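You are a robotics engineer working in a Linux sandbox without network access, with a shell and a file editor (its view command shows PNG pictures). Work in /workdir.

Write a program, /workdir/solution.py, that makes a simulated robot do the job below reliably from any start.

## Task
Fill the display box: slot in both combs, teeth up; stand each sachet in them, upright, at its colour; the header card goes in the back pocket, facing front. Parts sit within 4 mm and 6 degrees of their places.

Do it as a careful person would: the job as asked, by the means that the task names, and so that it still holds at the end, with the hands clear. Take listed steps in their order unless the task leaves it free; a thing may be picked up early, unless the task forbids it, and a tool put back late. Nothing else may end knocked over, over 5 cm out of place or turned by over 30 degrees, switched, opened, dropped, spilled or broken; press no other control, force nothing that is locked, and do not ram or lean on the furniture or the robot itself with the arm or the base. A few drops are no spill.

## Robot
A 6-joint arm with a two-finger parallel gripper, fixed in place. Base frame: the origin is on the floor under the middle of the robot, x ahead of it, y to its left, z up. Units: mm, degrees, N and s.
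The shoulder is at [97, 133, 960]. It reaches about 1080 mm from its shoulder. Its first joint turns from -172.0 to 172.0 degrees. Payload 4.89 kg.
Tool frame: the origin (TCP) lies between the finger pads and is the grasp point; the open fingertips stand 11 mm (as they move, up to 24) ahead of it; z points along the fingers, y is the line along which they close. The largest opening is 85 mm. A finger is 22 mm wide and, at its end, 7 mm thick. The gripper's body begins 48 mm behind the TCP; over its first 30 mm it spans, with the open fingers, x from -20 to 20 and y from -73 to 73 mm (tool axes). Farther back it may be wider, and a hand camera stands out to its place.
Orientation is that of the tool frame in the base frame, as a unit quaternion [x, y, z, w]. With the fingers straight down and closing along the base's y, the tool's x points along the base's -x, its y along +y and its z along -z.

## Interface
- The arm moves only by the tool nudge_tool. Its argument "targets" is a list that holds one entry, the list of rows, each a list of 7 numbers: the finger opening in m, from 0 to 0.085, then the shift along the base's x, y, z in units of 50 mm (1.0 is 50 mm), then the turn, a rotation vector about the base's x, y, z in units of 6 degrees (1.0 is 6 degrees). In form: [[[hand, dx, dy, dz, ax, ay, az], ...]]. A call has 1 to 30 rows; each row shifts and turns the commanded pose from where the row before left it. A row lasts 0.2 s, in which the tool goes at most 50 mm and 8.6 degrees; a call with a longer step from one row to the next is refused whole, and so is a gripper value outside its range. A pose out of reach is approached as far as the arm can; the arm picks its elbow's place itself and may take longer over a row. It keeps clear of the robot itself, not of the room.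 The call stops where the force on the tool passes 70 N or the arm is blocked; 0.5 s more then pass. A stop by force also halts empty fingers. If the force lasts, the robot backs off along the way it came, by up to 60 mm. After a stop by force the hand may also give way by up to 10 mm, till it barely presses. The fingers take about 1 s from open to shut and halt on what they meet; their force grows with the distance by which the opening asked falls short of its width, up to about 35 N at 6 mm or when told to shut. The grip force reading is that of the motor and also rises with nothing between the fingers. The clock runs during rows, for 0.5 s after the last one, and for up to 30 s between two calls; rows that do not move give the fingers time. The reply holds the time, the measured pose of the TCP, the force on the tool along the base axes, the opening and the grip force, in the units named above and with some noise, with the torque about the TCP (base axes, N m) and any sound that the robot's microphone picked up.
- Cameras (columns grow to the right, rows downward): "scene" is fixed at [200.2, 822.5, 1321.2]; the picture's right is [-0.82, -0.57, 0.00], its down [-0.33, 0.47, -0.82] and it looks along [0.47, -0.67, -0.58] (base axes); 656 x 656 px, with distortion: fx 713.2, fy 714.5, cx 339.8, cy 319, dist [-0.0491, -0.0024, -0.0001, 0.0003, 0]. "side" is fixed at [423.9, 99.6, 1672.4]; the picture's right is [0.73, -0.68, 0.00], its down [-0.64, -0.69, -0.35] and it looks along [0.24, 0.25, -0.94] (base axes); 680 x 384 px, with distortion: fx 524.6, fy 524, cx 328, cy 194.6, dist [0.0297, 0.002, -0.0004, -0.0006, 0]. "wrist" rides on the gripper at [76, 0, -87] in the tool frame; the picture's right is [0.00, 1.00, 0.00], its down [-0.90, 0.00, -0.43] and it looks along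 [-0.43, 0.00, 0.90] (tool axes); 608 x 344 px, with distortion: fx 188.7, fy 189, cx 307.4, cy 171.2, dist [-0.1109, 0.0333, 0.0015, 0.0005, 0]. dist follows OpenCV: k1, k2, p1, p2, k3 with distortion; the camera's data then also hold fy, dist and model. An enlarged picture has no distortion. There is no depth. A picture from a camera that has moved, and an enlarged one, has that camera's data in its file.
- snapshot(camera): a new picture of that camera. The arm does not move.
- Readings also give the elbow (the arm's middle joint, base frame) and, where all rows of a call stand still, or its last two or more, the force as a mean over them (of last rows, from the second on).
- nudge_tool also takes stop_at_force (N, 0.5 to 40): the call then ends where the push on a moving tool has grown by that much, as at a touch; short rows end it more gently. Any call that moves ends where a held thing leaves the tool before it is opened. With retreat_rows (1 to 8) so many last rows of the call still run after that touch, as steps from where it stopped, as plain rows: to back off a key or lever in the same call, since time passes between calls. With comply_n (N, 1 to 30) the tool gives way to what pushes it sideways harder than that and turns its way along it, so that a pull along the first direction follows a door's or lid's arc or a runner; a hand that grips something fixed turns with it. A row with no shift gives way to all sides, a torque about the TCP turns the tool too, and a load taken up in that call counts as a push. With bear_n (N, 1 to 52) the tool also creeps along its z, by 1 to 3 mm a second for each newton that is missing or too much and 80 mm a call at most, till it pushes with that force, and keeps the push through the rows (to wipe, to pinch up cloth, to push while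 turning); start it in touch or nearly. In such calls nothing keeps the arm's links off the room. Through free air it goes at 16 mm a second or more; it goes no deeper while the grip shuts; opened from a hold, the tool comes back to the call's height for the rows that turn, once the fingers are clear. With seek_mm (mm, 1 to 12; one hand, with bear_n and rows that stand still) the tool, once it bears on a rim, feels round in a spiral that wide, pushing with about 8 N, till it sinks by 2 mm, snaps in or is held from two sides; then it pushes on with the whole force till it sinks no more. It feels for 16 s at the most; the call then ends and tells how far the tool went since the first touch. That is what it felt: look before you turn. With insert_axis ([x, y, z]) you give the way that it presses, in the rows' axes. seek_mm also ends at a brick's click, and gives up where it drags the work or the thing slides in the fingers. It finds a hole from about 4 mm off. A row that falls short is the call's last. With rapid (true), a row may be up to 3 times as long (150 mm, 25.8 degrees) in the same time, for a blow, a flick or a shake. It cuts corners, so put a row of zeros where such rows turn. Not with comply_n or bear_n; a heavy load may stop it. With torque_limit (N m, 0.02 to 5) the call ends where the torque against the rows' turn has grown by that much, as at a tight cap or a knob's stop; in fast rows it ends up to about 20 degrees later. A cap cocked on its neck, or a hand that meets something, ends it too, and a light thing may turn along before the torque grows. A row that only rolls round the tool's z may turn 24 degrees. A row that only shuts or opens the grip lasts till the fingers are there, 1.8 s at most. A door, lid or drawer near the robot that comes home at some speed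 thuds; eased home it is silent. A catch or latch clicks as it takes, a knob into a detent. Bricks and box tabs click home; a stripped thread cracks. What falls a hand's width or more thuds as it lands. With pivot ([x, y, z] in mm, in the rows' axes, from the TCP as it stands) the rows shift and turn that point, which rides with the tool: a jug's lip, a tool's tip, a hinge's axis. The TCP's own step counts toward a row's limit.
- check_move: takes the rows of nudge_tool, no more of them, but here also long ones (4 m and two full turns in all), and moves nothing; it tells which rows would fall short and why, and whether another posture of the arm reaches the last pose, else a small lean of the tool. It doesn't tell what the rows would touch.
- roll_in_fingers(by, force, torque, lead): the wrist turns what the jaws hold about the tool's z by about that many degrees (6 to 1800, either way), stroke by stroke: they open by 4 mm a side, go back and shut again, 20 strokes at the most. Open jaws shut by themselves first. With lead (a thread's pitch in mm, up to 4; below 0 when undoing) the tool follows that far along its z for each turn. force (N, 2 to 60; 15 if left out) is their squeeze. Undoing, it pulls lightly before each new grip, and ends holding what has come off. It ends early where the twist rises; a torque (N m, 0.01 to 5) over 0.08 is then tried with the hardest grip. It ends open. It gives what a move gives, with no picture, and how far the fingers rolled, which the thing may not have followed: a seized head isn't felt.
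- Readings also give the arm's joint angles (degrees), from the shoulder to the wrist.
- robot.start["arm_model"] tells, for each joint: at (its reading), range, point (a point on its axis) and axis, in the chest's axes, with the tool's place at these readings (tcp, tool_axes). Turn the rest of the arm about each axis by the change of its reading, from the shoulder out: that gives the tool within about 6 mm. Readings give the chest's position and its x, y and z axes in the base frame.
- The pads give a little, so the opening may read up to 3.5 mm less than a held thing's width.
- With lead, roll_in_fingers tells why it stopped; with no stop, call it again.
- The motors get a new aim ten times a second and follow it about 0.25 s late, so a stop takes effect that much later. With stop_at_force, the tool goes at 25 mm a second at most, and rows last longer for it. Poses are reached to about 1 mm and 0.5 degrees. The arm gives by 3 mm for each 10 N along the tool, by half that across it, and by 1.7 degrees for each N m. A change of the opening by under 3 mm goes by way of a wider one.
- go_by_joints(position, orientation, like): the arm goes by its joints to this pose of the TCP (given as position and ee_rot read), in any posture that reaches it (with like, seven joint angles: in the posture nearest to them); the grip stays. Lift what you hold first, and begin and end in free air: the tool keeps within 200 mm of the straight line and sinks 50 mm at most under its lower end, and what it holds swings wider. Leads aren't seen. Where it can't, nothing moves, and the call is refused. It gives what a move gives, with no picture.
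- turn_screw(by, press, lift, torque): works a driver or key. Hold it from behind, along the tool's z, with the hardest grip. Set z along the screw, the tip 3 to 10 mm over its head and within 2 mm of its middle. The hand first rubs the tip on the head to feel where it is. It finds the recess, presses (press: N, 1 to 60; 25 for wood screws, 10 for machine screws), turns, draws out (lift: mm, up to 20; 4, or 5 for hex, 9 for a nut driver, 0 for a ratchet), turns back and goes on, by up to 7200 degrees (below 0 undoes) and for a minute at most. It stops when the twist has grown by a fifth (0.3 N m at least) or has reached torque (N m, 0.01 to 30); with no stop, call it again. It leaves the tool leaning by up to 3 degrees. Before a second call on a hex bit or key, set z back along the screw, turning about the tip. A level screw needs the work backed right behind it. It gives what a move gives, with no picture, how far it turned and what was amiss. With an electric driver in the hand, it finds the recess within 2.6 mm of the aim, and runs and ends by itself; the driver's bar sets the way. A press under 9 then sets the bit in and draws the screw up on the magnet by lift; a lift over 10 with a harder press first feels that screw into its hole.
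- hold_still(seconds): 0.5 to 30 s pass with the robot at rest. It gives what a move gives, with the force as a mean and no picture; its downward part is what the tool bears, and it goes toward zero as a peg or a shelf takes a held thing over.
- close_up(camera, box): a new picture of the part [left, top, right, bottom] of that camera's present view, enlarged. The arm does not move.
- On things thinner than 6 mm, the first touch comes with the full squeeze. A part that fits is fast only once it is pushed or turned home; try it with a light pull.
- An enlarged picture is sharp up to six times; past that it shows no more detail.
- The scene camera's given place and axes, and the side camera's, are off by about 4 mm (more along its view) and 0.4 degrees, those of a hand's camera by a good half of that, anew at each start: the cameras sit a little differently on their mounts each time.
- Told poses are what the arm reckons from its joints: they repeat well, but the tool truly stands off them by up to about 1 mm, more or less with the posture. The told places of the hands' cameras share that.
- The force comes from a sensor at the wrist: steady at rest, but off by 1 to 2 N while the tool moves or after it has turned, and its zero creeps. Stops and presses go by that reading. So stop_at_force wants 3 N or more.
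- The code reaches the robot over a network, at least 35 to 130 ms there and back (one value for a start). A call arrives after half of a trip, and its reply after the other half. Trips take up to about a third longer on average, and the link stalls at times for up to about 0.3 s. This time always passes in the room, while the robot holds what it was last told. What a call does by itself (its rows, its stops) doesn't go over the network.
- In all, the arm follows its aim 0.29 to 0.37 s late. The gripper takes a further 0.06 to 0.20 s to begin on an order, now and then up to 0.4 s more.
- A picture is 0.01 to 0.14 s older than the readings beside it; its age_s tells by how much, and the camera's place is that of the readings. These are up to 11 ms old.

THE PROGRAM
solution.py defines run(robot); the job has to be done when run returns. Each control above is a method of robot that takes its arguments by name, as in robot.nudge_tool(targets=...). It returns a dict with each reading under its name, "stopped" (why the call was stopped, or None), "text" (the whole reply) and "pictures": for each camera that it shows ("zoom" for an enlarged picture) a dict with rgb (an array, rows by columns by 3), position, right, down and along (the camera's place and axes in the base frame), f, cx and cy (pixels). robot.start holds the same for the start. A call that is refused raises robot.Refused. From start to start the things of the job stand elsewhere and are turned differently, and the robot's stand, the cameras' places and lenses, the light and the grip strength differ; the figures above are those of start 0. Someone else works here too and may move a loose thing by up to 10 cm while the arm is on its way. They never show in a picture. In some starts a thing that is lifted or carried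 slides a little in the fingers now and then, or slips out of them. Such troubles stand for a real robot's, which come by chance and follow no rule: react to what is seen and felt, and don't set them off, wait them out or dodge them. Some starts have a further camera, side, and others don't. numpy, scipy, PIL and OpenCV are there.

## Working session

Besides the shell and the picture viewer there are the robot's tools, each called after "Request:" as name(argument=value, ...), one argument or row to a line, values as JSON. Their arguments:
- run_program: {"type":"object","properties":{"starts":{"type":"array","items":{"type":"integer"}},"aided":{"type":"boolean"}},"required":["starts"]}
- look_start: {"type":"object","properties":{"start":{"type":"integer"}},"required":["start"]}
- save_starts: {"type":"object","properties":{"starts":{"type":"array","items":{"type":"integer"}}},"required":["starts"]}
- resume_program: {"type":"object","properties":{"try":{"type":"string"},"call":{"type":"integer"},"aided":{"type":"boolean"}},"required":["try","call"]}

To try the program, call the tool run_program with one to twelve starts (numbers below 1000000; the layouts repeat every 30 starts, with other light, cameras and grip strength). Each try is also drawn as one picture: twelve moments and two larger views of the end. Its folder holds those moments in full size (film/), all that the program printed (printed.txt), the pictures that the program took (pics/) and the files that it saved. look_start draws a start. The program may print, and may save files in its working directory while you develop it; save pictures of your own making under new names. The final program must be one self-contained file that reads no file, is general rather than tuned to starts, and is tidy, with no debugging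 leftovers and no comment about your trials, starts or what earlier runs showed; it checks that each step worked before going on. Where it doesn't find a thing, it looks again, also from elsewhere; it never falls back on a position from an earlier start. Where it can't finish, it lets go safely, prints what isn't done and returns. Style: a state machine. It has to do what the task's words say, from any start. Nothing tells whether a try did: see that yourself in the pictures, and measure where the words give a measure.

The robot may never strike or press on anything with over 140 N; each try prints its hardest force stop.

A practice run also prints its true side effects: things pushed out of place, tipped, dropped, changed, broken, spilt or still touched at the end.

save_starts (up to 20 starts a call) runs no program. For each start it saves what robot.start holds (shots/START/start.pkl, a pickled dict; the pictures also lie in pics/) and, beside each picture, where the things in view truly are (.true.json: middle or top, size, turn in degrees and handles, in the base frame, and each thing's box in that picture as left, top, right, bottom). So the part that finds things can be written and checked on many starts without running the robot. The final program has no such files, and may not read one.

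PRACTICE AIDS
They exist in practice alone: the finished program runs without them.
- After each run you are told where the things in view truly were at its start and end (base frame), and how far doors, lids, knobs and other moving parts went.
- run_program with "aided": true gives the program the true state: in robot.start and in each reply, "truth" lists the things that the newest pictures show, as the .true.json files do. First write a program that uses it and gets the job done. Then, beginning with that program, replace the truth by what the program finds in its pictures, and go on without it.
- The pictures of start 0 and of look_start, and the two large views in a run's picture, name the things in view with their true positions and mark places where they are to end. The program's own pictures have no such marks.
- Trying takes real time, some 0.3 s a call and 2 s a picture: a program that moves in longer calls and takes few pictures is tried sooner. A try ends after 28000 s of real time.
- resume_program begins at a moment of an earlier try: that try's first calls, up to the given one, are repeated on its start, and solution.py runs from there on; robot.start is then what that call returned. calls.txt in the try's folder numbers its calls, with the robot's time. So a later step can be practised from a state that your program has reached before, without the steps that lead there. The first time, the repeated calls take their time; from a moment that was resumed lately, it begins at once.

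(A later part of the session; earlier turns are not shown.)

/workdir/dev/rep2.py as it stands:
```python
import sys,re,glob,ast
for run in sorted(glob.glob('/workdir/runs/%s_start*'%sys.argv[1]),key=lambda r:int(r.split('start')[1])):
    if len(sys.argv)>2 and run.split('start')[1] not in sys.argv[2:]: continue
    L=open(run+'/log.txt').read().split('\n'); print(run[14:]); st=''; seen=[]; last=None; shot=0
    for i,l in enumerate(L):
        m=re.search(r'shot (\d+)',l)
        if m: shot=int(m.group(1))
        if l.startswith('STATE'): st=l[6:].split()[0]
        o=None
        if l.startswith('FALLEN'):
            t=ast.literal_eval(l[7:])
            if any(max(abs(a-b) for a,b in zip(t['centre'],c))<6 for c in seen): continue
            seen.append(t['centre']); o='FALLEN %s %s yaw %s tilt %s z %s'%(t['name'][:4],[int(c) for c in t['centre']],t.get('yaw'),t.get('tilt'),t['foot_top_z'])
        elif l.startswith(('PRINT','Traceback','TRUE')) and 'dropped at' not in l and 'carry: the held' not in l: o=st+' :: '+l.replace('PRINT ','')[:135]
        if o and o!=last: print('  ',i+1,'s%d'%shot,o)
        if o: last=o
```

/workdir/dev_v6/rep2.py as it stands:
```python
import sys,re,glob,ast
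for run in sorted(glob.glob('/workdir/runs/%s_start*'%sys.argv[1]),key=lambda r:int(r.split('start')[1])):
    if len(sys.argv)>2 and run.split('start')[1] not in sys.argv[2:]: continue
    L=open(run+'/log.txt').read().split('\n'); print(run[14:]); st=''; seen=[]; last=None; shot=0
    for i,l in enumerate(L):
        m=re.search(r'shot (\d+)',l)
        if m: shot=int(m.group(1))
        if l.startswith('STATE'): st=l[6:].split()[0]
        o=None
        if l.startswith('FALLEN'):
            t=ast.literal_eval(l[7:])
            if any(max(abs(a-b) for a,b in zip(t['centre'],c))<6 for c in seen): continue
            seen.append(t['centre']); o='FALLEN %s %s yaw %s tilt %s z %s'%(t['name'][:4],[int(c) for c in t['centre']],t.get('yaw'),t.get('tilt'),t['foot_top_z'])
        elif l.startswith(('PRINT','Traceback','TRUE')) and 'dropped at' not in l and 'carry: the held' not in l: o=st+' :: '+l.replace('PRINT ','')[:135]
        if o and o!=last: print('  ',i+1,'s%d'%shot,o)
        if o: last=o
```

Request:
run_program(
  starts=[0,3,6,9,13,17,22,25],
  aided=true,
)

```text
start 0: the program ran to its end; ended at 551 s after 276 calls; force stops 0; side effects: db sachet0 on the floor; db sachet3 on the floor; db sachet5 on the floor; picture: runs/029_start0/film.png
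truly, at the start (base frame, mm): display box middle [722.0, 360.0, 748.0], turned -44.0 degrees; card comb middle [620.0, 260.0, 745.0], turned -46.0 degrees; card comb middle [646.0, 286.0, 745.0], turned -46.0 degrees; mint sachet middle [792.0, 175.0, 764.0], turned 46.0 degrees; mint sachet middle [507.0, 503.0, 764.0], turned 31.0 degrees; mint sachet middle [859.0, 110.0, 764.0], turned 46.0 degrees; chamomile sachet middle [539.0, 449.0, 764.0], turned 31.0 degrees; chamomile sachet middle [837.0, 132.0, 764.0], turned 46.0 degrees; chamomile sachet middle [491.0, 529.0, 764.0], turned 31.0 degrees; hibiscus sachet middle [815.0, 153.0, 764.0], turned 46.0 degrees; hibiscus sachet middle [523.0, 476.0, 764.0], turned 31.0 degrees; hibiscus sachet middle [555.0, 423.0, 764.0], turned 31.0 degrees; header card middle [599.0, 570.0, 791.0], turned -60.0 degrees; comb rack middle [633.0, 273.0, 728.0], turned 44.0 degrees
truly, at the end (base frame, mm): display box middle [722.0, 360.0, 748.0], turned -44.0 degrees; card comb middle [620.0, 260.0, 745.0], turned -46.0 degrees; card comb middle [646.0, 286.0, 745.0], turned -46.0 degrees; mint sachet middle [812.0, -3.0, 3.0], turned 3.0 degrees; mint sachet middle [508.0, 500.0, 764.0], turned 31.0 degrees; mint sachet middle [859.0, 110.0, 764.0], turned 46.0 degrees; chamomile sachet middle [371.0, 274.0, 3.0], turned 161.0 degrees; chamomile sachet middle [837.0, 132.0, 764.0], turned 46.0 degrees; chamomile sachet middle [320.0, 497.0, 3.0], turned -155.0 degrees; hibiscus sachet middle [815.0, 153.0, 764.0], turned 46.0 degrees; hibiscus sachet middle [524.0, 473.0, 764.0], turned 31.0 degrees; hibiscus sachet middle [556.0, 420.0, 764.0], turned 31.0 degrees; header card middle [599.0, 570.0, 791.0], turned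 -60.0 degrees; sachet rack middle [826.0, 143.0, 734.0], turned -44.0 degrees; ink pad middle [1251.0, 78.0, 918.0], turned -45.0 degrees
truly, parts that move: crimping iron jaw turns from 16 (shut) to 0 (open) degrees: 16 at the start, 16 to 16 on the way, 16 at the end

start 3: the program ran to its end; ended at 186 s after 139 calls; force stops 0; side effects: db sachet5 on the floor; picture: runs/029_start3/film.png
truly, at the start (base frame, mm): display box middle [682.0, 446.0, 748.0], turned -39.0 degrees; card comb middle [633.0, 287.0, 745.0], turned -44.0 degrees; card comb middle [659.0, 313.0, 745.0], turned -44.0 degrees; mint sachet middle [769.0, 332.0, 764.0], turned 46.0 degrees; mint sachet middle [454.0, 586.0, 764.0], turned 39.0 degrees; mint sachet middle [835.0, 267.0, 764.0], turned 46.0 degrees; chamomile sachet middle [493.0, 537.0, 764.0], turned 39.0 degrees; chamomile sachet middle [813.0, 288.0, 764.0], turned 46.0 degrees; chamomile sachet middle [435.0, 610.0, 764.0], turned 39.0 degrees; hibiscus sachet middle [791.0, 310.0, 764.0], turned 46.0 degrees; hibiscus sachet middle [474.0, 561.0, 764.0], turned 39.0 degrees; hibiscus sachet middle [513.0, 513.0, 764.0], turned 39.0 degrees; header card middle [565.0, 655.0, 791.0], turned -43.0 degrees; comb rack middle [646.0, 300.0, 728.0], turned 46.0 degrees
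truly, at the end (base frame, mm): display box middle [682.0, 446.0, 748.0], turned -39.0 degrees; card comb middle [633.0, 287.0, 745.0], turned -44.0 degrees; card comb middle [659.0, 313.0, 745.0], turned -44.0 degrees; mint sachet middle [769.0, 332.0, 764.0], turned 46.0 degrees; mint sachet middle [455.0, 585.0, 764.0], turned 39.0 degrees; mint sachet middle [835.0, 267.0, 764.0], turned 46.0 degrees; chamomile sachet middle [494.0, 537.0, 764.0], turned 39.0 degrees; chamomile sachet middle [813.0, 288.0, 764.0], turned 46.0 degrees; chamomile sachet middle [293.0, 398.0, 3.0], turned -161.0 degrees; hibiscus sachet middle [791.0, 310.0, 764.0], turned 46.0 degrees; hibiscus sachet middle [474.0, 561.0, 764.0], turned 39.0 degrees; hibiscus sachet middle [513.0, 513.0, 764.0], turned 39.0 degrees; header card middle [565.0, 655.0, 791.0], turned -43.0 degrees
truly, parts that move: crimping iron jaw turns from 16 (shut) to 0 (open) degrees: 16 at the start, 16 to 16 on the way, 16 at the end

start 6: the program ran to its end; ended at 566 s after 274 calls; force stops 1, the hardest at 96 N; side effects: db sachet0 on the floor; picture: runs/029_start6/film.png
truly, at the start (base frame, mm): display box middle [799.0, 417.0, 748.0], turned -45.0 degrees; card comb middle [722.0, 297.0, 745.0], turned -41.0 degrees; card comb middle [746.0, 324.0, 745.0], turned -41.0 degrees; mint sachet middle [870.0, 247.0, 764.0], turned 40.0 degrees; mint sachet middle [531.0, 488.0, 764.0], turned 50.0 degrees; mint sachet middle [930.0, 175.0, 764.0], turned 40.0 degrees; chamomile sachet middle [578.0, 448.0, 764.0], turned 50.0 degrees; chamomile sachet middle [910.0, 199.0, 764.0], turned 40.0 degrees; chamomile sachet middle [507.0, 508.0, 764.0], turned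 50.0 degrees; hibiscus sachet middle [890.0, 223.0, 764.0], turned 40.0 degrees; hibiscus sachet middle [554.0, 468.0, 764.0], turned 50.0 degrees; hibiscus sachet middle [602.0, 428.0, 764.0], turned 50.0 degrees; header card middle [653.0, 557.0, 791.0], turned -36.0 degrees; sachet rack middle [554.0, 468.0, 734.0], turned -40.0 degrees; comb rack middle [734.0, 310.0, 728.0], turned 49.0 degrees
truly, at the end (base frame, mm): display box middle [799.0, 417.0, 748.0], turned -45.0 degrees; card comb middle [722.0, 297.0, 745.0], turned -41.0 degrees; card comb middle [746.0, 324.0, 745.0], turned -41.0 degrees; mint sachet middle [708.0, 143.0, 3.0], turned 170.0 degrees; mint sachet middle [495.0, 539.0, 764.0], turned 40.0 degrees; mint sachet middle [929.0, 176.0, 764.0], turned 40.0 degrees; chamomile sachet middle [870.0, 248.0, 764.0], turned -140.0 degrees; chamomile sachet middle [910.0, 200.0, 764.0], turned 40.0 degrees; chamomile sachet middle [467.0, 563.0, 781.0], turned -51.0 degrees; hibiscus sachet middle [890.0, 223.0, 764.0], turned 40.0 degrees; hibiscus sachet middle [508.0, 512.0, 764.0], turned 40.0 degrees; hibiscus sachet middle [548.0, 465.0, 764.0], turned 40.0 degrees; header card middle [653.0, 553.0, 791.0], turned -36.0 degrees; sachet rack middle [900.0, 211.0, 734.0], turned -50.0 degrees; comb rack middle [734.0, 310.0, 728.0], turned 49.0 degrees; crimping iron plug middle [1100.0, 385.0, 764.0], turned -135.0 degrees
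truly, parts that move: crimping iron jaw turns from 16 (shut) to 0 (open) degrees: 16 at the start, 16 to 16 on the way, 16 at the end; scale lid turns from 0 (shut) to 180 (open) degrees: 180 at the start, 180 to 180 on the way, 180 at the end; crimping iron switch slides from 0 (shut) to 7 (open) mm: 7 at the start, 7 to 7 on the way, 7 at the end

start 9: the program ran to its end; ended at 305 s after 156 calls; force stops 0; side effects: db sachet0 on the floor; picture: runs/029_start9/film.png
truly, at the start (base frame, mm): display box middle [763.0, 319.0, 748.0], turned -46.0 degrees; card comb middle [625.0, 188.0, 745.0], turned -54.0 degrees; card comb middle [654.0, 209.0, 745.0], turned -54.0 degrees; mint sachet middle [799.0, 149.0, 764.0], turned 43.0 degrees; mint sachet middle [496.0, 411.0, 764.0], turned 53.0 degrees; mint sachet middle [862.0, 81.0, 764.0], turned 43.0 degrees; chamomile sachet middle [546.0, 374.0, 764.0], turned 53.0 degrees; chamomile sachet middle [841.0, 104.0, 764.0], turned 43.0 degrees; chamomile sachet middle [471.0, 429.0, 764.0], turned 53.0 degrees; hibiscus sachet middle [820.0, 126.0, 764.0], turned 43.0 degrees; hibiscus sachet middle [521.0, 392.0, 764.0], turned 53.0 degrees; hibiscus sachet middle [571.0, 355.0, 764.0], turned 53.0 degrees; header card middle [640.0, 487.0, 791.0], turned -31.0 degrees; sachet rack middle [521.0, 392.0, 734.0], turned -37.0 degrees; comb rack middle [639.0, 198.0, 728.0], turned 36.0 degrees; card rack middle [639.0, 485.0, 733.0], turned 59.0 degrees
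truly, at the end (base frame, mm): display box middle [763.0, 319.0, 748.0], turned -46.0 degrees; card comb middle [625.0, 188.0, 745.0], turned -54.0 degrees; card comb middle [654.0, 209.0, 745.0], turned -54.0 degrees; mint sachet middle [937.0, 135.0, 3.0], turned -123.0 degrees; mint sachet middle [496.0, 411.0, 764.0], turned 53.0 degrees; mint sachet middle [862.0, 81.0, 764.0], turned 43.0 degrees; chamomile sachet middle [546.0, 373.0, 764.0], turned 53.0 degrees; chamomile sachet middle [841.0, 104.0, 764.0], turned 43.0 degrees; chamomile sachet middle [471.0, 429.0, 764.0], turned 53.0 degrees; hibiscus sachet middle [820.0, 126.0, 764.0], turned 43.0 degrees; hibiscus sachet middle [521.0, 392.0, 764.0], turned 53.0 degrees; hibiscus sachet middle [571.0, 355.0, 764.0], turned 53.0 degrees; header card middle [640.0, 487.0, 791.0], turned -31.0 degrees; sachet rack middle [830.0, 115.0, 734.0], turned -47.0 degrees; ink pad middle [1251.0, 7.0, 918.0], turned -45.0 degrees; crimping iron plug middle [1064.0, 279.0, 764.0], turned -135.0 degrees
truly, parts that move: crimping iron jaw turns from 16 (shut) to 0 (open) degrees: 16 at the start, 16 to 16 on the way, 16 at the end

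start 13: the program ran to its end; ended at 493 s after 239 calls; force stops 0; side effects: db sachet4 on the floor; db sachet7 on the floor; picture: runs/029_start13/film.png
truly, at the start (base frame, mm): display box middle [919.0, 387.0, 748.0], turned -38.0 degrees; card comb middle [723.0, 321.0, 745.0], turned -58.0 degrees; card comb middle [754.0, 340.0, 745.0], turned -58.0 degrees; mint sachet middle [871.0, 198.0, 764.0], turned 50.0 degrees; mint sachet middle [616.0, 547.0, 764.0], turned 58.0 degrees; mint sachet middle [942.0, 138.0, 764.0], turned 50.0 degrees; chamomile sachet middle [669.0, 514.0, 764.0], turned 58.0 degrees; chamomile sachet middle [918.0, 158.0, 764.0], turned 50.0 degrees; chamomile sachet middle [590.0, 563.0, 764.0], turned 58.0 degrees; hibiscus sachet middle [894.0, 178.0, 764.0], turned 50.0 degrees; hibiscus sachet middle [643.0, 530.0, 764.0], turned 58.0 degrees; hibiscus sachet middle [695.0, 497.0, 764.0], turned 58.0 degrees; header card middle [722.0, 619.0, 791.0], turned -43.0 degrees
truly, at the end (base frame, mm): display box middle [919.0, 387.0, 748.0], turned -38.0 degrees; card comb middle [723.0, 322.0, 745.0], turned -58.0 degrees; card comb middle [754.0, 341.0, 745.0], turned -58.0 degrees; mint sachet middle [874.0, 197.0, 764.0], turned 49.0 degrees; mint sachet middle [618.0, 545.0, 764.0], turned 58.0 degrees; mint sachet middle [944.0, 136.0, 764.0], turned 49.0 degrees; chamomile sachet middle [640.0, 377.0, 731.0], turned 119.0 degrees; chamomile sachet middle [1011.0, 51.0, 3.0], turned 61.0 degrees; chamomile sachet middle [592.0, 562.0, 764.0], turned 58.0 degrees; hibiscus sachet middle [897.0, 176.0, 764.0], turned 49.0 degrees; hibiscus sachet middle [523.0, 298.0, 3.0], turned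 -52.0 degrees; hibiscus sachet middle [697.0, 496.0, 764.0], turned 58.0 degrees; header card middle [722.0, 619.0, 791.0], turned -43.0 degrees; sachet rack middle [908.0, 166.0, 734.0], turned -41.0 degrees; ink pad middle [1357.0, 113.0, 918.0], turned -45.0 degrees; crimping iron plug middle [1170.0, 385.0, 764.0], turned -135.0 degrees

start 17: the program ran to its end; ended at 507 s after 235 calls; force stops 0; side effects: db sachet2 on the floor; picture: runs/029_start17/film.png
truly, at the start (base frame, mm): display box middle [693.0, 382.0, 748.0], turned -45.0 degrees; card comb middle [581.0, 284.0, 745.0], turned -54.0 degrees; card comb middle [610.0, 305.0, 745.0], turned -54.0 degrees; mint sachet middle [770.0, 235.0, 764.0], turned 61.0 degrees; mint sachet middle [468.0, 497.0, 764.0], turned 65.0 degrees; mint sachet middle [852.0, 190.0, 764.0], turned 61.0 degrees; chamomile sachet middle [524.0, 471.0, 764.0], turned 65.0 degrees; chamomile sachet middle [825.0, 205.0, 764.0], turned 61.0 degrees; chamomile sachet middle [440.0, 511.0, 764.0], turned 65.0 degrees; hibiscus sachet middle [798.0, 220.0, 764.0], turned 61.0 degrees; hibiscus sachet middle [496.0, 484.0, 764.0], turned 65.0 degrees; hibiscus sachet middle [552.0, 457.0, 764.0], turned 65.0 degrees; header card middle [557.0, 594.0, 791.0], turned -51.0 degrees; sachet rack middle [496.0, 484.0, 734.0], turned -25.0 degrees; card rack middle [556.0, 593.0, 733.0], turned 39.0 degrees; comb rack middle [596.0, 295.0, 728.0], turned 36.0 degrees
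truly, at the end (base frame, mm): display box middle [693.0, 382.0, 748.0], turned -45.0 degrees; card comb middle [581.0, 284.0, 745.0], turned -54.0 degrees; card comb middle [610.0, 305.0, 745.0], turned -54.0 degrees; mint sachet middle [772.0, 234.0, 764.0], turned 61.0 degrees; mint sachet middle [470.0, 497.0, 764.0], turned -115.0 degrees; mint sachet middle [894.0, -77.0, 3.0], turned 41.0 degrees; chamomile sachet middle [525.0, 470.0, 764.0], turned 65.0 degrees; chamomile sachet middle [827.0, 204.0, 764.0], turned 61.0 degrees; chamomile sachet middle [443.0, 509.0, 764.0], turned 65.0 degrees; hibiscus sachet middle [800.0, 219.0, 764.0], turned 61.0 degrees; hibiscus sachet middle [497.0, 483.0, 764.0], turned 65.0 degrees; hibiscus sachet middle [554.0, 457.0, 764.0], turned 65.0 degrees; header card middle [557.0, 594.0, 791.0], turned -51.0 degrees; leaf sack middle [731.0, 721.0, 908.0], turned -45.0 degrees; card rack middle [556.0, 593.0, 733.0], turned 39.0 degrees; sachet rack middle [497.0, 483.0, 734.0], turned -25.0 degrees
truly, parts that move: crimping iron jaw turns from 16 (shut) to 0 (open) degrees: 16 at the start, 16 to 16 on the way, 16 at the end

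start 22: the program ran to its end; ended at 758 s after 343 calls; force stops 0; side effects: none; picture: runs/029_start22/film.png
truly, at the start (base frame, mm): display box middle [829.0, 400.0, 748.0], turned -45.0 degrees; card comb middle [712.0, 287.0, 745.0], turned -62.0 degrees; card comb middle [744.0, 304.0, 745.0], turned -62.0 degrees; mint sachet middle [913.0, 244.0, 764.0], turned 64.0 degrees; mint sachet middle [571.0, 468.0, 764.0], turned 34.0 degrees; mint sachet middle [997.0, 202.0, 764.0], turned 64.0 degrees; chamomile sachet middle [606.0, 417.0, 764.0], turned 34.0 degrees; chamomile sachet middle [969.0, 216.0, 764.0], turned 64.0 degrees; chamomile sachet middle [554.0, 494.0, 764.0], turned 34.0 degrees; hibiscus sachet middle [941.0, 230.0, 764.0], turned 64.0 degrees; hibiscus sachet middle [589.0, 443.0, 764.0], turned 34.0 degrees; hibiscus sachet middle [624.0, 391.0, 764.0], turned 34.0 degrees; header card middle [679.0, 554.0, 791.0], turned -38.0 degrees; comb rack middle [728.0, 295.0, 728.0], turned 28.0 degrees; sachet rack middle [589.0, 443.0, 734.0], turned -56.0 degrees
truly, at the end (base frame, mm): display box middle [829.0, 400.0, 748.0], turned -45.0 degrees; card comb middle [712.0, 287.0, 745.0], turned -62.0 degrees; card comb middle [744.0, 304.0, 745.0], turned -62.0 degrees; mint sachet middle [943.0, 260.0, 781.0], turned 145.0 degrees; mint sachet middle [532.0, 528.0, 738.0], turned 34.0 degrees; mint sachet middle [1007.0, 197.0, 764.0], turned 55.0 degrees; chamomile sachet middle [606.0, 416.0, 764.0], turned 34.0 degrees; chamomile sachet middle [982.0, 214.0, 764.0], turned 55.0 degrees; chamomile sachet middle [556.0, 492.0, 764.0], turned 34.0 degrees; hibiscus sachet middle [956.0, 232.0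, 764.0], turned 55.0 degrees; hibiscus sachet middle [589.0, 442.0, 764.0], turned 34.0 degrees; hibiscus sachet middle [849.0, 252.0, 747.0], turned -33.0 degrees; header card middle [679.0, 554.0, 791.0], turned -38.0 degrees; sachet rack middle [969.0, 223.0, 734.0], turned -35.0 degrees; crimping iron plug middle [1135.0, 350.0, 764.0], turned -135.0 degrees; comb rack middle [728.0, 295.0, 728.0], turned 28.0 degrees
truly, parts that move: crimping iron jaw turns from 16 (shut) to 0 (open) degrees: 16 at the start, 16 to 16 on the way, 16 at the end

start 25: the program ran to its end; ended at 424 s after 205 calls; force stops 0; side effects: db sachet5 on the floor; picture: runs/029_start25/film.png
truly, at the start (base frame, mm): display box middle [736.0, 438.0, 748.0], turned -44.0 degrees; card comb middle [690.0, 277.0, 745.0], turned -36.0 degrees; card comb middle [711.0, 306.0, 745.0], turned -36.0 degrees; mint sachet middle [851.0, 329.0, 764.0], turned 30.0 degrees; mint sachet middle [491.0, 572.0, 764.0], turned 36.0 degrees; mint sachet middle [897.0, 248.0, 764.0], turned 30.0 degrees; chamomile sachet middle [527.0, 521.0, 764.0], turned 36.0 degrees; chamomile sachet middle [882.0, 275.0, 764.0], turned 30.0 degrees; chamomile sachet middle [473.0, 597.0, 764.0], turned 36.0 degrees; hibiscus sachet middle [866.0, 302.0, 764.0], turned 30.0 degrees; hibiscus sachet middle [509.0, 547.0, 764.0], turned 36.0 degrees; hibiscus sachet middle [545.0, 496.0, 764.0], turned 36.0 degrees; header card middle [652.0, 645.0, 791.0], turned -53.0 degrees
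truly, at the end (base frame, mm): display box middle [736.0, 438.0, 748.0], turned -44.0 degrees; card comb middle [690.0, 277.0, 745.0], turned -36.0 degrees; card comb middle [711.0, 306.0, 745.0], turned -36.0 degrees; mint sachet middle [851.0, 328.0, 764.0], turned 30.0 degrees; mint sachet middle [490.0, 572.0, 764.0], turned 35.0 degrees; mint sachet middle [895.0, 246.0, 764.0], turned 31.0 degrees; chamomile sachet middle [526.0, 521.0, 764.0], turned 35.0 degrees; chamomile sachet middle [882.0, 275.0, 764.0], turned 30.0 degrees; chamomile sachet middle [303.0, 459.0, 3.0], turned -95.0 degrees; hibiscus sachet middle [866.0, 301.0, 764.0], turned 30.0 degrees; hibiscus sachet middle [508.0, 547.0, 764.0], turned 35.0 degrees; hibiscus sachet middle [544.0, 496.0, 764.0], turned 35.0 degrees; header card middle [652.0, 645.0, 791.0], turned -53.0 degrees; sachet rack middle [874.0, 288.0, 734.0], turned -60.0 degrees; crimping iron plug middle [1064.0, 421.0, 764.0], turned -135.0 degrees; comb rack middle [700.0, 291.0, 728.0], turned 54.0 degrees
truly, parts that move: crimping iron jaw turns from 16 (shut) to 0 (open) degrees: 16 at the start, 16 to 16 on the way, 16 at the end
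```

```bash
cd /workdir/dev; python3 rep2.py 029 | cut -c1-170
```

```text
029_start0
   86 s9 survey :: round 0 waiting 9 fallen 0
   120 s11 FALLEN cham [371, 274, 3] yaw 161.0 tilt 90 z [0.0, 5.0]
   169 s18 seek :: found 0.21 [494.3 505.9 848.3] yaw 86 tilt 63 lean 46 z [798. 899.] err [-22.8  -4.7  84.3] yaw 55.4 tilt 0/45.7 cpu 11
   201 s22 seek :: found 0.28 [495.1 528.8 779.1] yaw 27 tilt 66 lean 65 z [756. 802.] err [-3.5  2.1 15.1] yaw -3.7 tilt 0/65.1 cpu 11
   303 s46 survey :: round 1 waiting 8 fallen 0
   327 s47 FALLEN mint [812, -3, 3] yaw 3.0 tilt 90 z [0.0, 5.0]
   377 s54 seek :: found 0.02 [ 715.3 -121.3  835.9] yaw 127 tilt 14 lean 6 z [784. 887.] err [-97.3 254.3  71.9] yaw 81.2 tilt 0/5.9 cpu 14
   409 s58 seek :: found 0.09 [812.8  38.  871.4] yaw 2 tilt 177 lean 3 z [831. 912.] err [ 48.2  70.7 107.4] yaw -44.4 tilt 0/3.4 cpu 13
   522 s82 survey :: round 2 waiting 8 fallen 0
   558 s84 FALLEN cham [320, 497, 3] yaw -155.0 tilt 90 z [0.0, 5.0]
   607 s91 seek :: found 0.09 [507.2 453.2 839.9] yaw 53 tilt 10 lean 10 z [800. 880.] err [ 54.7 457.1  75.9] yaw 6.6 tilt 0/9.8 cpu 10
   639 s95 seek :: found 0.25 [641.6 565.  735.1] yaw 75 tilt 27 lean 25 z [688. 782.] err [-370.  -297.9  -28.9] yaw 29.5 tilt 0/24.8 cpu 12
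   742 s119 survey :: round 3 waiting 6 fallen 0
029_start3
   81 s9 survey :: round 0 waiting 9 fallen 0
   121 s11 FALLEN cham [293, 398, 3] yaw -161.0 tilt 90 z [0.0, 5.0]
   170 s18 seek :: found 0.07 [232.7 307.5 836.2] yaw 27 tilt 99 lean 7 z [773. 899.] err [-337.   -85.9   72.2] yaw -12.0 tilt 0/7.3 cpu 12
   175 s19 seek :: seek: the arm fell short of its aim
   252 s19 recover :: recover: the arm fell short of its aim
   397 s19 report :: Not done: back comb, front comb, green sachet in slot 1, green sachet in slot 2, green sachet in slot 3, yellow sachet in slot 4, yello
029_start6
   79 s9 survey :: round 0 waiting 9 fallen 0
   103 s10 FALLEN mint [708, 143, 3] yaw 170.0 tilt 90 z [0.0, 5.0]
   152 s17 seek :: found 0.14 [921.1 161.1 757.4] yaw 59 tilt 86 lean 1 z [697. 817.] err [-16.5   0.5  -6.6] yaw 19.3 tilt 0/1.2 cpu 11
   184 s21 seek :: found 0.26 [799.5  86.6 833.2] yaw 94 tilt 85 lean 4 z [773. 894.] err [-79.  136.3  69.2] yaw 54.0 tilt 0/3.9 cpu 13
   293 s45 survey :: round 1 waiting 8 fallen 0
   318 s46 FALLEN cham [591, 643, 723] yaw 19.0 tilt 90 z [720.0, 725.0]
   357 s53 seek :: found 0.96 [590.  642.1 724.8] yaw 19 tilt 90 lean 89 z [721. 729.] err [-1.3 -0.6  1.8] yaw -0.4 tilt 90/88.9 cpu 8
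   359 s53 retrieve :: rescue open 85 at [-37.3  18.3  40. ] tilt 36/55 slot [508.1 506.6] cpu 2
   428 s60 seek :: found 0.21 [507.2 471.1 813.1] yaw 142 tilt 90 lean 2 z [755. 871.] err [-21.2  30.3  32.1] yaw 2.3 tilt 90/2.0 cpu 12
   460 s64 seek :: found 0.15 [516.4 497.  755.8] yaw 11 tilt 73 lean 18 z [692. 820.] err [ -5.1  12.2 -25.2] yaw 51.5 tilt 90/18.5 cpu 11
   589 s88 survey :: round 2 waiting 7 fallen 0
   608 s89 lift :: carry: stopped in row 9: the force on the tool passed its limit at 96 N (the readings are from after the stop); the commanded pose is n
   614 s89 go_on :: carry: the arm fell short of its aim
   617 s89 recover :: recover: the arm fell short of its aim
   629 s89 FALLEN cham [438, 505, 779] yaw 38.0 tilt 40 z [720.0, 838.0]
   630 s89 FALLEN cham [468, 563, 781] yaw -51.0 tilt 90 z [724.0, 839.0]
   669 s96 seek :: found 0.89 [437.8 504.2 780.5] yaw 38 tilt 40 lean 26 z [722. 839.] err [0.7 0.5 1.5] yaw 0.0 tilt 40/26.5 cpu 9
   671 s96 retrieve :: rescue open 22 at [ 0.5  0.  78.1] tilt 31/15 slot [869.6 246.6] cpu 8
   720 s103 seek :: round 3 waiting 7 fallen 0
029_start9
   83 s9 survey :: round 0 waiting 9 fallen 0
   139 s17 seek :: round 1 waiting 9 fallen 0
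   195 s25 seek :: round 2 waiting 9 fallen 0
   219 s26 FALLEN mint [937, 135, 3] yaw -123.0 tilt 90 z [0.0, 5.0]
   268 s33 seek :: found 0.30 [854.1  63.6 763.2] yaw 42 tilt 11 lean 10 z [720. 806.] err [-17.6  -7.5  -0.8] yaw -0.7 tilt 0/10.3 cpu 14
   300 s37 seek :: found 0.17 [849.   64.2 782.4] yaw 45 tilt 84 lean 66 z [753. 811.] err [21.1  2.7 18.4] yaw 2.1 tilt 0/66.0 cpu 13
   416 s61 survey :: round 3 waiting 8 fallen 0
029_start13
   84 s9 survey :: round 0 waiting 9 fallen 0
   109 s10 FALLEN cham [647, 378, 744] yaw 114.0 tilt 55 z [719.0, 769.0]
   148 s17 seek :: found 0.95 [646.3 376.5 744.1] yaw 114 tilt 56 lean 56 z [719. 769.] err [-1.1  1.2  0.1] yaw -0.1 tilt 55/56.3 cpu 9
   150 s17 retrieve :: rescue open 85 at [37.3 18.3 40. ] tilt 47/55 slot [670.  512.9] cpu 4
   158 s17 retrieve :: retrieve: stopped in row 3: the held thing left the tool; the commanded pose is now the measured one
   196 s24 seek :: found 0.98 [639.1 375.2 731.6] yaw 120 tilt 75 lean 75 z [718. 745.] err [ 1.1 -1.7  0.6] yaw 0.5 tilt 76/75.0 cpu 8
   198 s24 retrieve :: rescue None cpu 5
   199 s24 retrieve :: the fingers have no way to the fallen yellow sachet
   200 s24 retrieve :: round 1 waiting 8 fallen 1
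   224 s25 FALLEN cham [640, 377, 731] yaw 119.0 tilt 76 z [719.0, 743.0]
   225 s25 FALLEN hibi [523, 298, 3] yaw -52.0 tilt 90 z [0.0, 5.0]
   274 s32 seek :: found 0.30 [680.4 476.4 774.7] yaw 45 tilt 47 lean 18 z [708. 841.] err [-25.6  -2.3  10.7] yaw -13.3 tilt 0/17.7 cpu 14
   306 s36 seek :: found 0.02 [575.7 325.3 831.5] yaw 16 tilt 74 lean 9 z [766. 897.] err [-162.7 -131.8   67.5] yaw -42.4 tilt 0/8.6 cpu 12
   410 s60 survey :: round 2 waiting 7 fallen 1
   436 s61 FALLEN cham [1011, 51, 3] yaw 61.0 tilt 90 z [0.0, 5.0]
   486 s68 seek :: found 0.03 [863.  185.6 755.5] yaw 0 tilt 93 lean 8 z [696. 815.] err [ 222.6 -192.    24.5] yaw 61.1 tilt 76/7.8 cpu 12
   518 s72 seek :: found 0.25 [901.5 358.8 761.4] yaw 2 tilt 91 lean 3 z [703. 819.] err [-260.5   29.2   30.4] yaw 63.4 tilt 76/3.5 cpu 12
   633 s96 survey :: round 3 waiting 6 fallen 1
029_start17
   85 s9 survey :: round 0 waiting 9 fallen 0
   109 s10 FALLEN mint [660, 95, 760] yaw 110.0 tilt 0 z [720.0, 800.0]
   148 s17 seek :: found 0.88 [659.8  94.7 761.5] yaw 110 tilt 1 lean 1 z [721. 802.] err [-0.2  0.3  1.5] yaw -0.4 tilt 0/0.6 cpu 8
   150 s17 retrieve :: rescue open 22 at [ 0.  0. 78.] tilt 1/0 slot [853.4 189.7] cpu 11
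   159 s17 put_back :: put_back: the green sachet is not between the fingers
   198 s24 seek :: found 0.94 [661.5  95.4 761.2] yaw 110 tilt 1 lean 1 z [721. 801.] err [-0.4  0.7  1.2] yaw -0.3 tilt 0/0.5 cpu 11
   200 s24 retrieve :: rescue open 22 at [ 0.  0. 78.] tilt 1/0 slot [853.4 189.7] cpu 11
   243 s31 seek :: round 1 waiting 9 fallen 0
   267 s32 FALLEN mint [360, 520, 736] yaw 114.0 tilt 79 z [719.0, 752.0]
   306 s39 seek :: found 0.99 [359.5 519.1 737.2] yaw 114 tilt 79 lean 77 z [721. 754.] err [ 0.6 -0.9  1.2] yaw 0.4 tilt 79/77.2 cpu 10
   308 s39 retrieve :: rescue open 85 at [-37.3 -18.3  40. ] tilt 43/55 slot [469.3 496.5] cpu 5
   360 s46 seek :: found 0.94 [469.8 495.1 782.9] yaw 153 tilt 90 lean 2 z [725. 840.] err [0.2 0.  0.9] yaw -0.5 tilt 90/1.5 cpu 9
   362 s46 retrieve :: rescue open 15 at [-56.1  -0.   67.6] tilt 45/45 slot [469.3 496.5] cpu 7
   406 s53 seek :: round 2 waiting 9 fallen 0
   430 s54 FALLEN mint [894, -77, 3] yaw 41.0 tilt 90 z [0.0, 5.0]
   479 s61 seek :: found 0.05 [682.6 -96.7 847.8] yaw 150 tilt 88 lean 10 z [789. 906.] err [  89.9 -330.6   83.8] yaw 88.7 tilt 0/9.9 cpu 14
   511 s65 seek :: found 0.00 [ 553.5 -261.6  839.1] yaw 58 tilt 83 lean 1 z [777. 901.] err [-535.4  -81.8   75.1] yaw -3.5 tilt 0/1.0 cpu 13
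   601 s79 survey :: round 3 waiting 9 fallen 0
029_start22
   80 s9 survey :: round 0 waiting 9 fallen 0
   104 s10 FALLEN mint [533, 528, 738] yaw 34.0 tilt 65 z [719.0, 757.0]
   143 s17 seek :: found 0.96 [532.4 528.1 740.5] yaw 34 tilt 66 lean 66 z [721. 760.] err [ 0.4 -0.4  2.5] yaw 0.0 tilt 65/65.7 cpu 9
   145 s17 retrieve :: rescue None cpu 2
   146 s17 retrieve :: the fingers have no way to the fallen green sachet
   147 s17 retrieve :: round 1 waiting 8 fallen 1
   171 s18 FALLEN mint [927, 70, 723] yaw 98.0 tilt 90 z [720.0, 725.0]
   211 s25 seek :: found 1.00 [927.3  69.6 724.6] yaw 99 tilt 89 lean 89 z [721. 728.] err [-0.4 -0.2  1.6] yaw 0.5 tilt 90/88.8 cpu 9
   213 s25 retrieve :: rescue open 85 at [ 2.7 18.3 40. ] tilt 36/55 slot [914.4 244.2] cpu 3
   280 s32 seek :: found 0.77 [914.1 244.7 783.4] yaw 77 tilt 90 lean 0 z [726. 841.] err [ 0.9 -0.9  2.4] yaw -74.6 tilt 90/0.0 cpu 13
   282 s32 retrieve :: rescue open 85 at [ 0.  18.6 40. ] tilt 45/45 slot [914.4 244.2] cpu 2
   290 s32 retrieve :: retrieve: the green sachet is not between the fingers
   338 s39 seek :: found 0.66 [918.  247.4 783.1] yaw 154 tilt 90 lean 3 z [725. 841.] err [-0.7 -0.8  2.1] yaw 0.8 tilt 90/2.6 cpu 14
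   340 s39 retrieve :: rescue open 85 at [ 0.  18.6 40. ] tilt 42/45 slot [914.4 244.2] cpu 2
   348 s39 retrieve :: retrieve: the green sachet is not between the fingers
   396 s46 seek :: found 0.71 [921.9 248.2 783.6] yaw 152 tilt 90 lean 5 z [726. 841.] err [0.7 0.5 2.6] yaw -1.5 tilt 90/5.0 cpu 14
   398 s46 retrieve :: rescue open 85 at [ -0.  -18.6  40. ] tilt 40/45 slot [914.4 244.2] cpu 3
   406 s46 retrieve :: retrieve: the green sachet is not between the fingers
   454 s53 seek :: found 0.77 [925.5 251.2 783.3] yaw 153 tilt 90 lean 5 z [726. 841.] err [0.3 0.4 2.3] yaw 0.8 tilt 90/5.0 cpu 13
   456 s53 retrieve :: rescue open 85 at [ -0.  -18.6  40. ] tilt 40/45 slot [914.4 244.2] cpu 2
   464 s53 retrieve :: retrieve: the green sachet is not between the fingers
   512 s60 seek :: found 0.78 [928.1 252.5 783.5] yaw 149 tilt 90 lean 5 z [726. 841.] err [ 0.2 -0.5  2.5] yaw -1.9 tilt 90/5.1 cpu 12
   514 s60 retrieve :: rescue open 85 at [ 0.  18.6 40. ] tilt 40/45 slot [914.4 244.2] cpu 2
   522 s60 retrieve :: retrieve: stopped in row 3: the held thing left the tool; the commanded pose is now the measured one
   570 s67 seek :: found 0.78 [931.7 254.  783.4] yaw 149 tilt 90 lean 5 z [726. 841.] err [0.6 0.3 2.4] yaw 0.5 tilt 90/5.2 cpu 13
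   572 s67 retrieve :: rescue open 85 at [ -0.  -18.6  40. ] tilt 40/45 slot [914.4 244.2] cpu 2
   580 s67 retrieve :: retrieve: the green sachet is not between the fingers
   628 s74 seek :: found 0.43 [942.4 265.5 766.3] yaw 12 tilt 83 lean 5 z [704. 828.] err [ -9.3  -7.7 -14.7] yaw 44.2 tilt 90/4.5 cpu 13
   650 s78 seek :: found 0.83 [935.6 256.6 783.5] yaw 146 tilt 90 lean 5 z [726. 841.] err [-0.1 -0.8  2.5] yaw -1.6 tilt 90/4.9 cpu 10
   652 s78 retrieve :: rescue open 85 at [ 0.  18.6 40. ] tilt 40/45 slot [914.4 244.2] cpu 3
   660 s78 retrieve :: retrieve: the green sachet is not between the fingers
   708 s85 seek :: found 0.45 [964.7 289.7 760.4] yaw 33 tilt 102 lean 1 z [696. 825.] err [ 39.6  12.3 -20.6] yaw 65.6 tilt 90/1.5 cpu 12
   730 s89 seek :: found 0.82 [938.5 259.1 783.9] yaw 148 tilt 90 lean 5 z [726. 841.] err [-0.2  1.2  2.9] yaw 0.7 tilt 90/5.2 cpu 10
   732 s89 retrieve :: rescue open 85 at [ -0.  -18.6  40. ] tilt 40/45 slot [914.4 244.2] cpu 3
   740 s89 retrieve :: retrieve: the green sachet is not between the fingers
   778 s96 seek :: found 0.81 [943.1 260.6 783.2] yaw 147 tilt 90 lean 5 z [726. 841.] err [-0.2  0.6  2.2] yaw 1.9 tilt 90/5.1 cpu 10
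   779 s96 seek :: round 2 waiting 7 fallen 2
   803 s97 FALLEN mint [943, 260, 781] yaw 145.0 tilt 90 z [724.0, 839.0]
   805 s97 FALLEN hibi [869, 142, 723] yaw 53.0 tilt 90 z [720.0, 725.0]
   844 s104 seek :: found 0.98 [869.2 141.5 725. ] yaw 53 tilt 89 lean 89 z [721. 729.] err [-0.3 -0.5  2. ] yaw -0.2 tilt 90/88.8 cpu 10
   846 s104 retrieve :: rescue open 85 at [ 2.7 18.3 40. ] tilt 36/55 slot [914.4 244.2] cpu 3
   914 s111 seek :: found 0.94 [849.8 251.4 749.5] yaw 147 tilt 50 lean 50 z [722. 777.] err [ 0.9 -0.1  2.5] yaw 0.0 tilt 50/50.1 cpu 9
   916 s111 retrieve :: rescue None cpu 3
   917 s111 retrieve :: the fingers have no way to the fallen red sachet
   918 s111 retrieve :: round 3 waiting 6 fallen 3
029_start25
   79 s9 survey :: round 0 waiting 9 fallen 0
   103 s10 FALLEN cham [303, 459, 3] yaw -95.0 tilt 90 z [0.0, 5.0]
   152 s17 seek :: found 0.34 [479.6 520.8 835.6] yaw 132 tilt 87 lean 17 z [778. 893.] err [31.1 34.4 71.6] yaw -82.6 tilt 0/17.5 cpu 12
   184 s21 seek :: found 0.05 [291.3 389.3 844.1] yaw 59 tilt 101 lean 11 z [780. 908.] err [-233.3  134.1   80.1] yaw 24.2 tilt 0/10.7 cpu 15
   232 s27 survey :: round 1 waiting 9 fallen 0
   235 s27 approach :: approach: no grip on the green sachet reaches its place
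   347 s54 survey :: round 2 waiting 8 fallen 0
   371 s55 FALLEN mint [807, 169, 723] yaw 47.0 tilt 90 z [720.0, 725.0]
   411 s62 seek :: found 0.99 [806.7 169.  723.3] yaw 47 tilt 89 lean 89 z [720. 727.] err [ 0.2 -0.2  0.3] yaw 0.0 tilt 90/89.0 cpu 10
   413 s62 retrieve :: rescue open 85 at [17.3 18.3 40. ] tilt 36/55 slot [472.7 597. ] cpu 3
   470 s69 seek :: found 0.87 [471.4 598.4 782. ] yaw 121 tilt 90 lean 2 z [724. 840.] err [ 0.2 -0.5  1. ] yaw -3.9 tilt 90/2.2 cpu 10
   472 s69 retrieve :: rescue open 22 at [43.6  0.  78.6] tilt 45/45 slot [897.4 247.6] cpu 6
   517 s76 seek :: round 3 waiting 8 fallen 0
```

```bash
cd /workdir/runs; sed -n '171,186p;248,256p' 029_start3/log.txt | cut -c1-330; echo; sed -n '596,620p' 029_start6/log.txt | cut -c1-330
```

```text
    #50 t106 n10 d[-280.6 -150.3   -0.1] -> [101.2, 352.4, 940.3] F[0.4, -1.2, -0.1] T[0.16, 0.08, 0.0] w84.7 q7 10 
      miss [0.4 0.4 0.2] [0.0, 0.0, 0.05]
    #51 shot 19 f 204
    #52 t107 n7 d[  51.5 -158.3    0. ] -> [101.7, 351.2, 940.1] F[0.4, -0.6, 0.0] T[0.07, 0.08, -0.01] w84.7 q7 10 out of reach, approached as far as the arm can: row 2 (row 2: the arm would meet the robot's body; short by 32
PRINT seek: the arm fell short of its aim
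STATE recover yellow sachet | yellow sachet in slot 5 cpu 31
    #53 t108 n1 d[0. 0. 0.] -> [101.6, 351.2, 940.2] F[0.8, -1.1, 0.0] T[0.14, 0.13, -0.01] w84.7 q7 10 
      miss [ 0.1  0.1 -0.1] [0.0, 0.0, 0.0]
STATE seek yellow sachet | yellow sachet in slot 5 cpu 31
    #54 t109 n1 d[-0.1  0.   0.1] -> [101.6, 351.2, 940.2] F[0.7, -1.0, 0.0] T[0.13, 0.12, -0.01] w84.7 q7 10 
      miss [-0.  0.  0.] [0.0, 0.0, 0.0]
    #55 t110 n19 d[599.9 116.9  60.3] -> [101.6, 351.2, 940.2] F[0.5, -0.8, 0.0] T[0.11, 0.1, 0.0] w84.7 q7 10 out of reach, approached as far as the arm can: row 1 (row 1: the arm would meet the robot's body; short by 30
PRINT seek: the arm fell short of its aim
STATE recover yellow sachet | yellow sachet in slot 5 cpu 31
    #56 t111 n1 d[0. 0. 0.] -> [101.6, 351.2, 940.2] F[0.4, -1.0, -0.2] T[0.13, 0.08, -0.01] w84.7 q7 10 
      miss [-0.  0.  0.] [0.0, 0.0, 0.0]
STATE recover yellow sachet | yellow sachet in slot 5 cpu 31
    #80 t133 n1 d[0. 0. 0.] -> [101.6, 351.2, 940.2] F[0.8, -0.7, -0.1] T[0.07, 0.14, -0.01] w84.7 q7 10 
      miss [-0.  0.  0.] [0.0, 0.0, 0.0]
    #81 t134 n19 d[599.9 116.9  60.3] -> [101.6, 351.2, 940.2] F[0.6, -0.5, -0.8] T[0.05, 0.12, -0.01] w84.7 q7 10 out of reach, approached as far as the arm can: row 1 (row 1: the arm would meet the robot's body; short by 30
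PRINT recover: the arm fell short of its aim
STATE recover yellow sachet | yellow sachet in slot 5 cpu 31
    #82 t135 n1 d[0. 0. 0.] -> [101.6, 351.2, 940.2] F[0.6, -0.5, -0.2] T[0.06, 0.12, 0.0] w84.7 q7 10 
      miss [-0.  0.  0.] [0.0, 0.0, 0.0]
    #83 t136 n19 d[599.9 116.9  60.3] -> [101.6, 351.2, 940.2] F[0.7, -0.7, -0.4] T[0.08, 0.12, -0.01] w84.7 q7 10 out of reach, approached as far as the arm can: row 1 (row 1: the arm would meet the robot's body; short by 30

STATE grasp yellow sachet | yellow sachet in slot 5 cpu 119
    #218 t456 n4 d[ 35.2 -30.5 -19.5] -> [579.2, 446.2, 845.7] F[-0.9, 0.5, -1.2] T[0.06, -0.01, -0.01] w22.0 q7 -20 
      miss [ 0.  -0.3 -0.2] [0.1, 0.05, 0.1]
    #219 t458 n5 d[ -0.    0.1 -42. ] -> [579.2, 445.9, 804.4] F[-0.3, 0.3, 0.2] T[-0.05, -0.03, 0.01] w22.0 q7 -20 
      miss [ 0.3 -0.5 -0.9] [0.1, 0.05, 0.1]
    #220 t460 n3 d[0. 0. 0.] -> [579.3, 446.0, 803.5] F[-0.9, 0.7, -0.3] T[-0.04, -0.01, 0.02] w5.2 q7 -20 
STATE lift yellow sachet | yellow sachet in slot 5 cpu 119
    #221 t462 n3 d[ 0.2 -0.2 29.8] -> [579.1, 446.0, 833.5] F[-0.1, 0.7, -0.6] T[-0.09, 0.01, -0.02] w5.2 q7 -20 
      miss [0.1 0.2 0. ] [0.1, 0.05, -0.0]
    #222 t463 n3 d[ 0.  0. 70.] -> [579.1, 445.7, 903.9] F[0.3, 0.7, -0.2] T[-0.1, 0.04, -0.01] w5.2 q7 -20 
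      miss [ 0.4 -0.  -0.4] [0.1, 0.05, -0.0]
    #223 t466 n9 d[-110.1  122.4  -92.9] -> [470.4, 570.8, 862.9] F[-0.9, -1.3, 5.0] T[-0.24, 0.0, -0.04] w5.2 q7 -1 stops so far: 1, the hardest at 96 N | stopped in row 9: the force on the tool passed its limit at 96 N (the readings are from after the stop); the c
PRINT carry: stopped in row 9: the force on the tool passed its limit at 96 N (the readings are from after the stop); the commanded pose is now the measured one
STATE recover yellow sachet | yellow sachet in slot 5 cpu 119
    #224 t467 n4 d[ 0.   0.  57.9] -> [470.0, 569.7, 921.7] F[0.2, 0.8, -0.8] T[-0.14, 0.02, -0.03] w5.2 q7 -1 stops so far: 1, the hardest at 96 N
      miss [ 1.1 -0.6 -0.8] [-0.06, -0.15, 0.02]
STATE go_on yellow sachet | yellow sachet in slot 5 cpu 119
    #225 t470 n8 d[  29.4  -21.8 -102.6] -> [500.4, 548.3, 828.1] F[-1.1, -1.6, 21.4] T[0.05, -0.13, 0.02] w5.2 q7 -5 stops so far: 1, the hardest at 96 N
PRINT carry: the arm fell short of its aim
STATE recover yellow sachet | yellow sachet in slot 5 cpu 119
    #226 t472 n7 d[ 0.   0.  92.7] -> [499.1, 547.8, 911.3] F[0.9, -0.3, 0.0] T[0.05, 0.12, 0.01] w5.2 q7 -5 stops so far: 1, the hardest at 96 N
PRINT recover: the arm fell short of its aim
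STATE recover yellow sachet | yellow sachet in slot 5 cpu 119
    #227 t473 n1 d[0.  0.  9.5] -> [498.7, 547.5, 920.8] F[-0.7, -0.1, 0.8] T[-0.01, -0.12, -0.02] w5.2 q7 -5 stops so far: 1, the hardest at 96 N
      miss [0.5 0.  0. ] [0.0, -0.0, -0.0]
```

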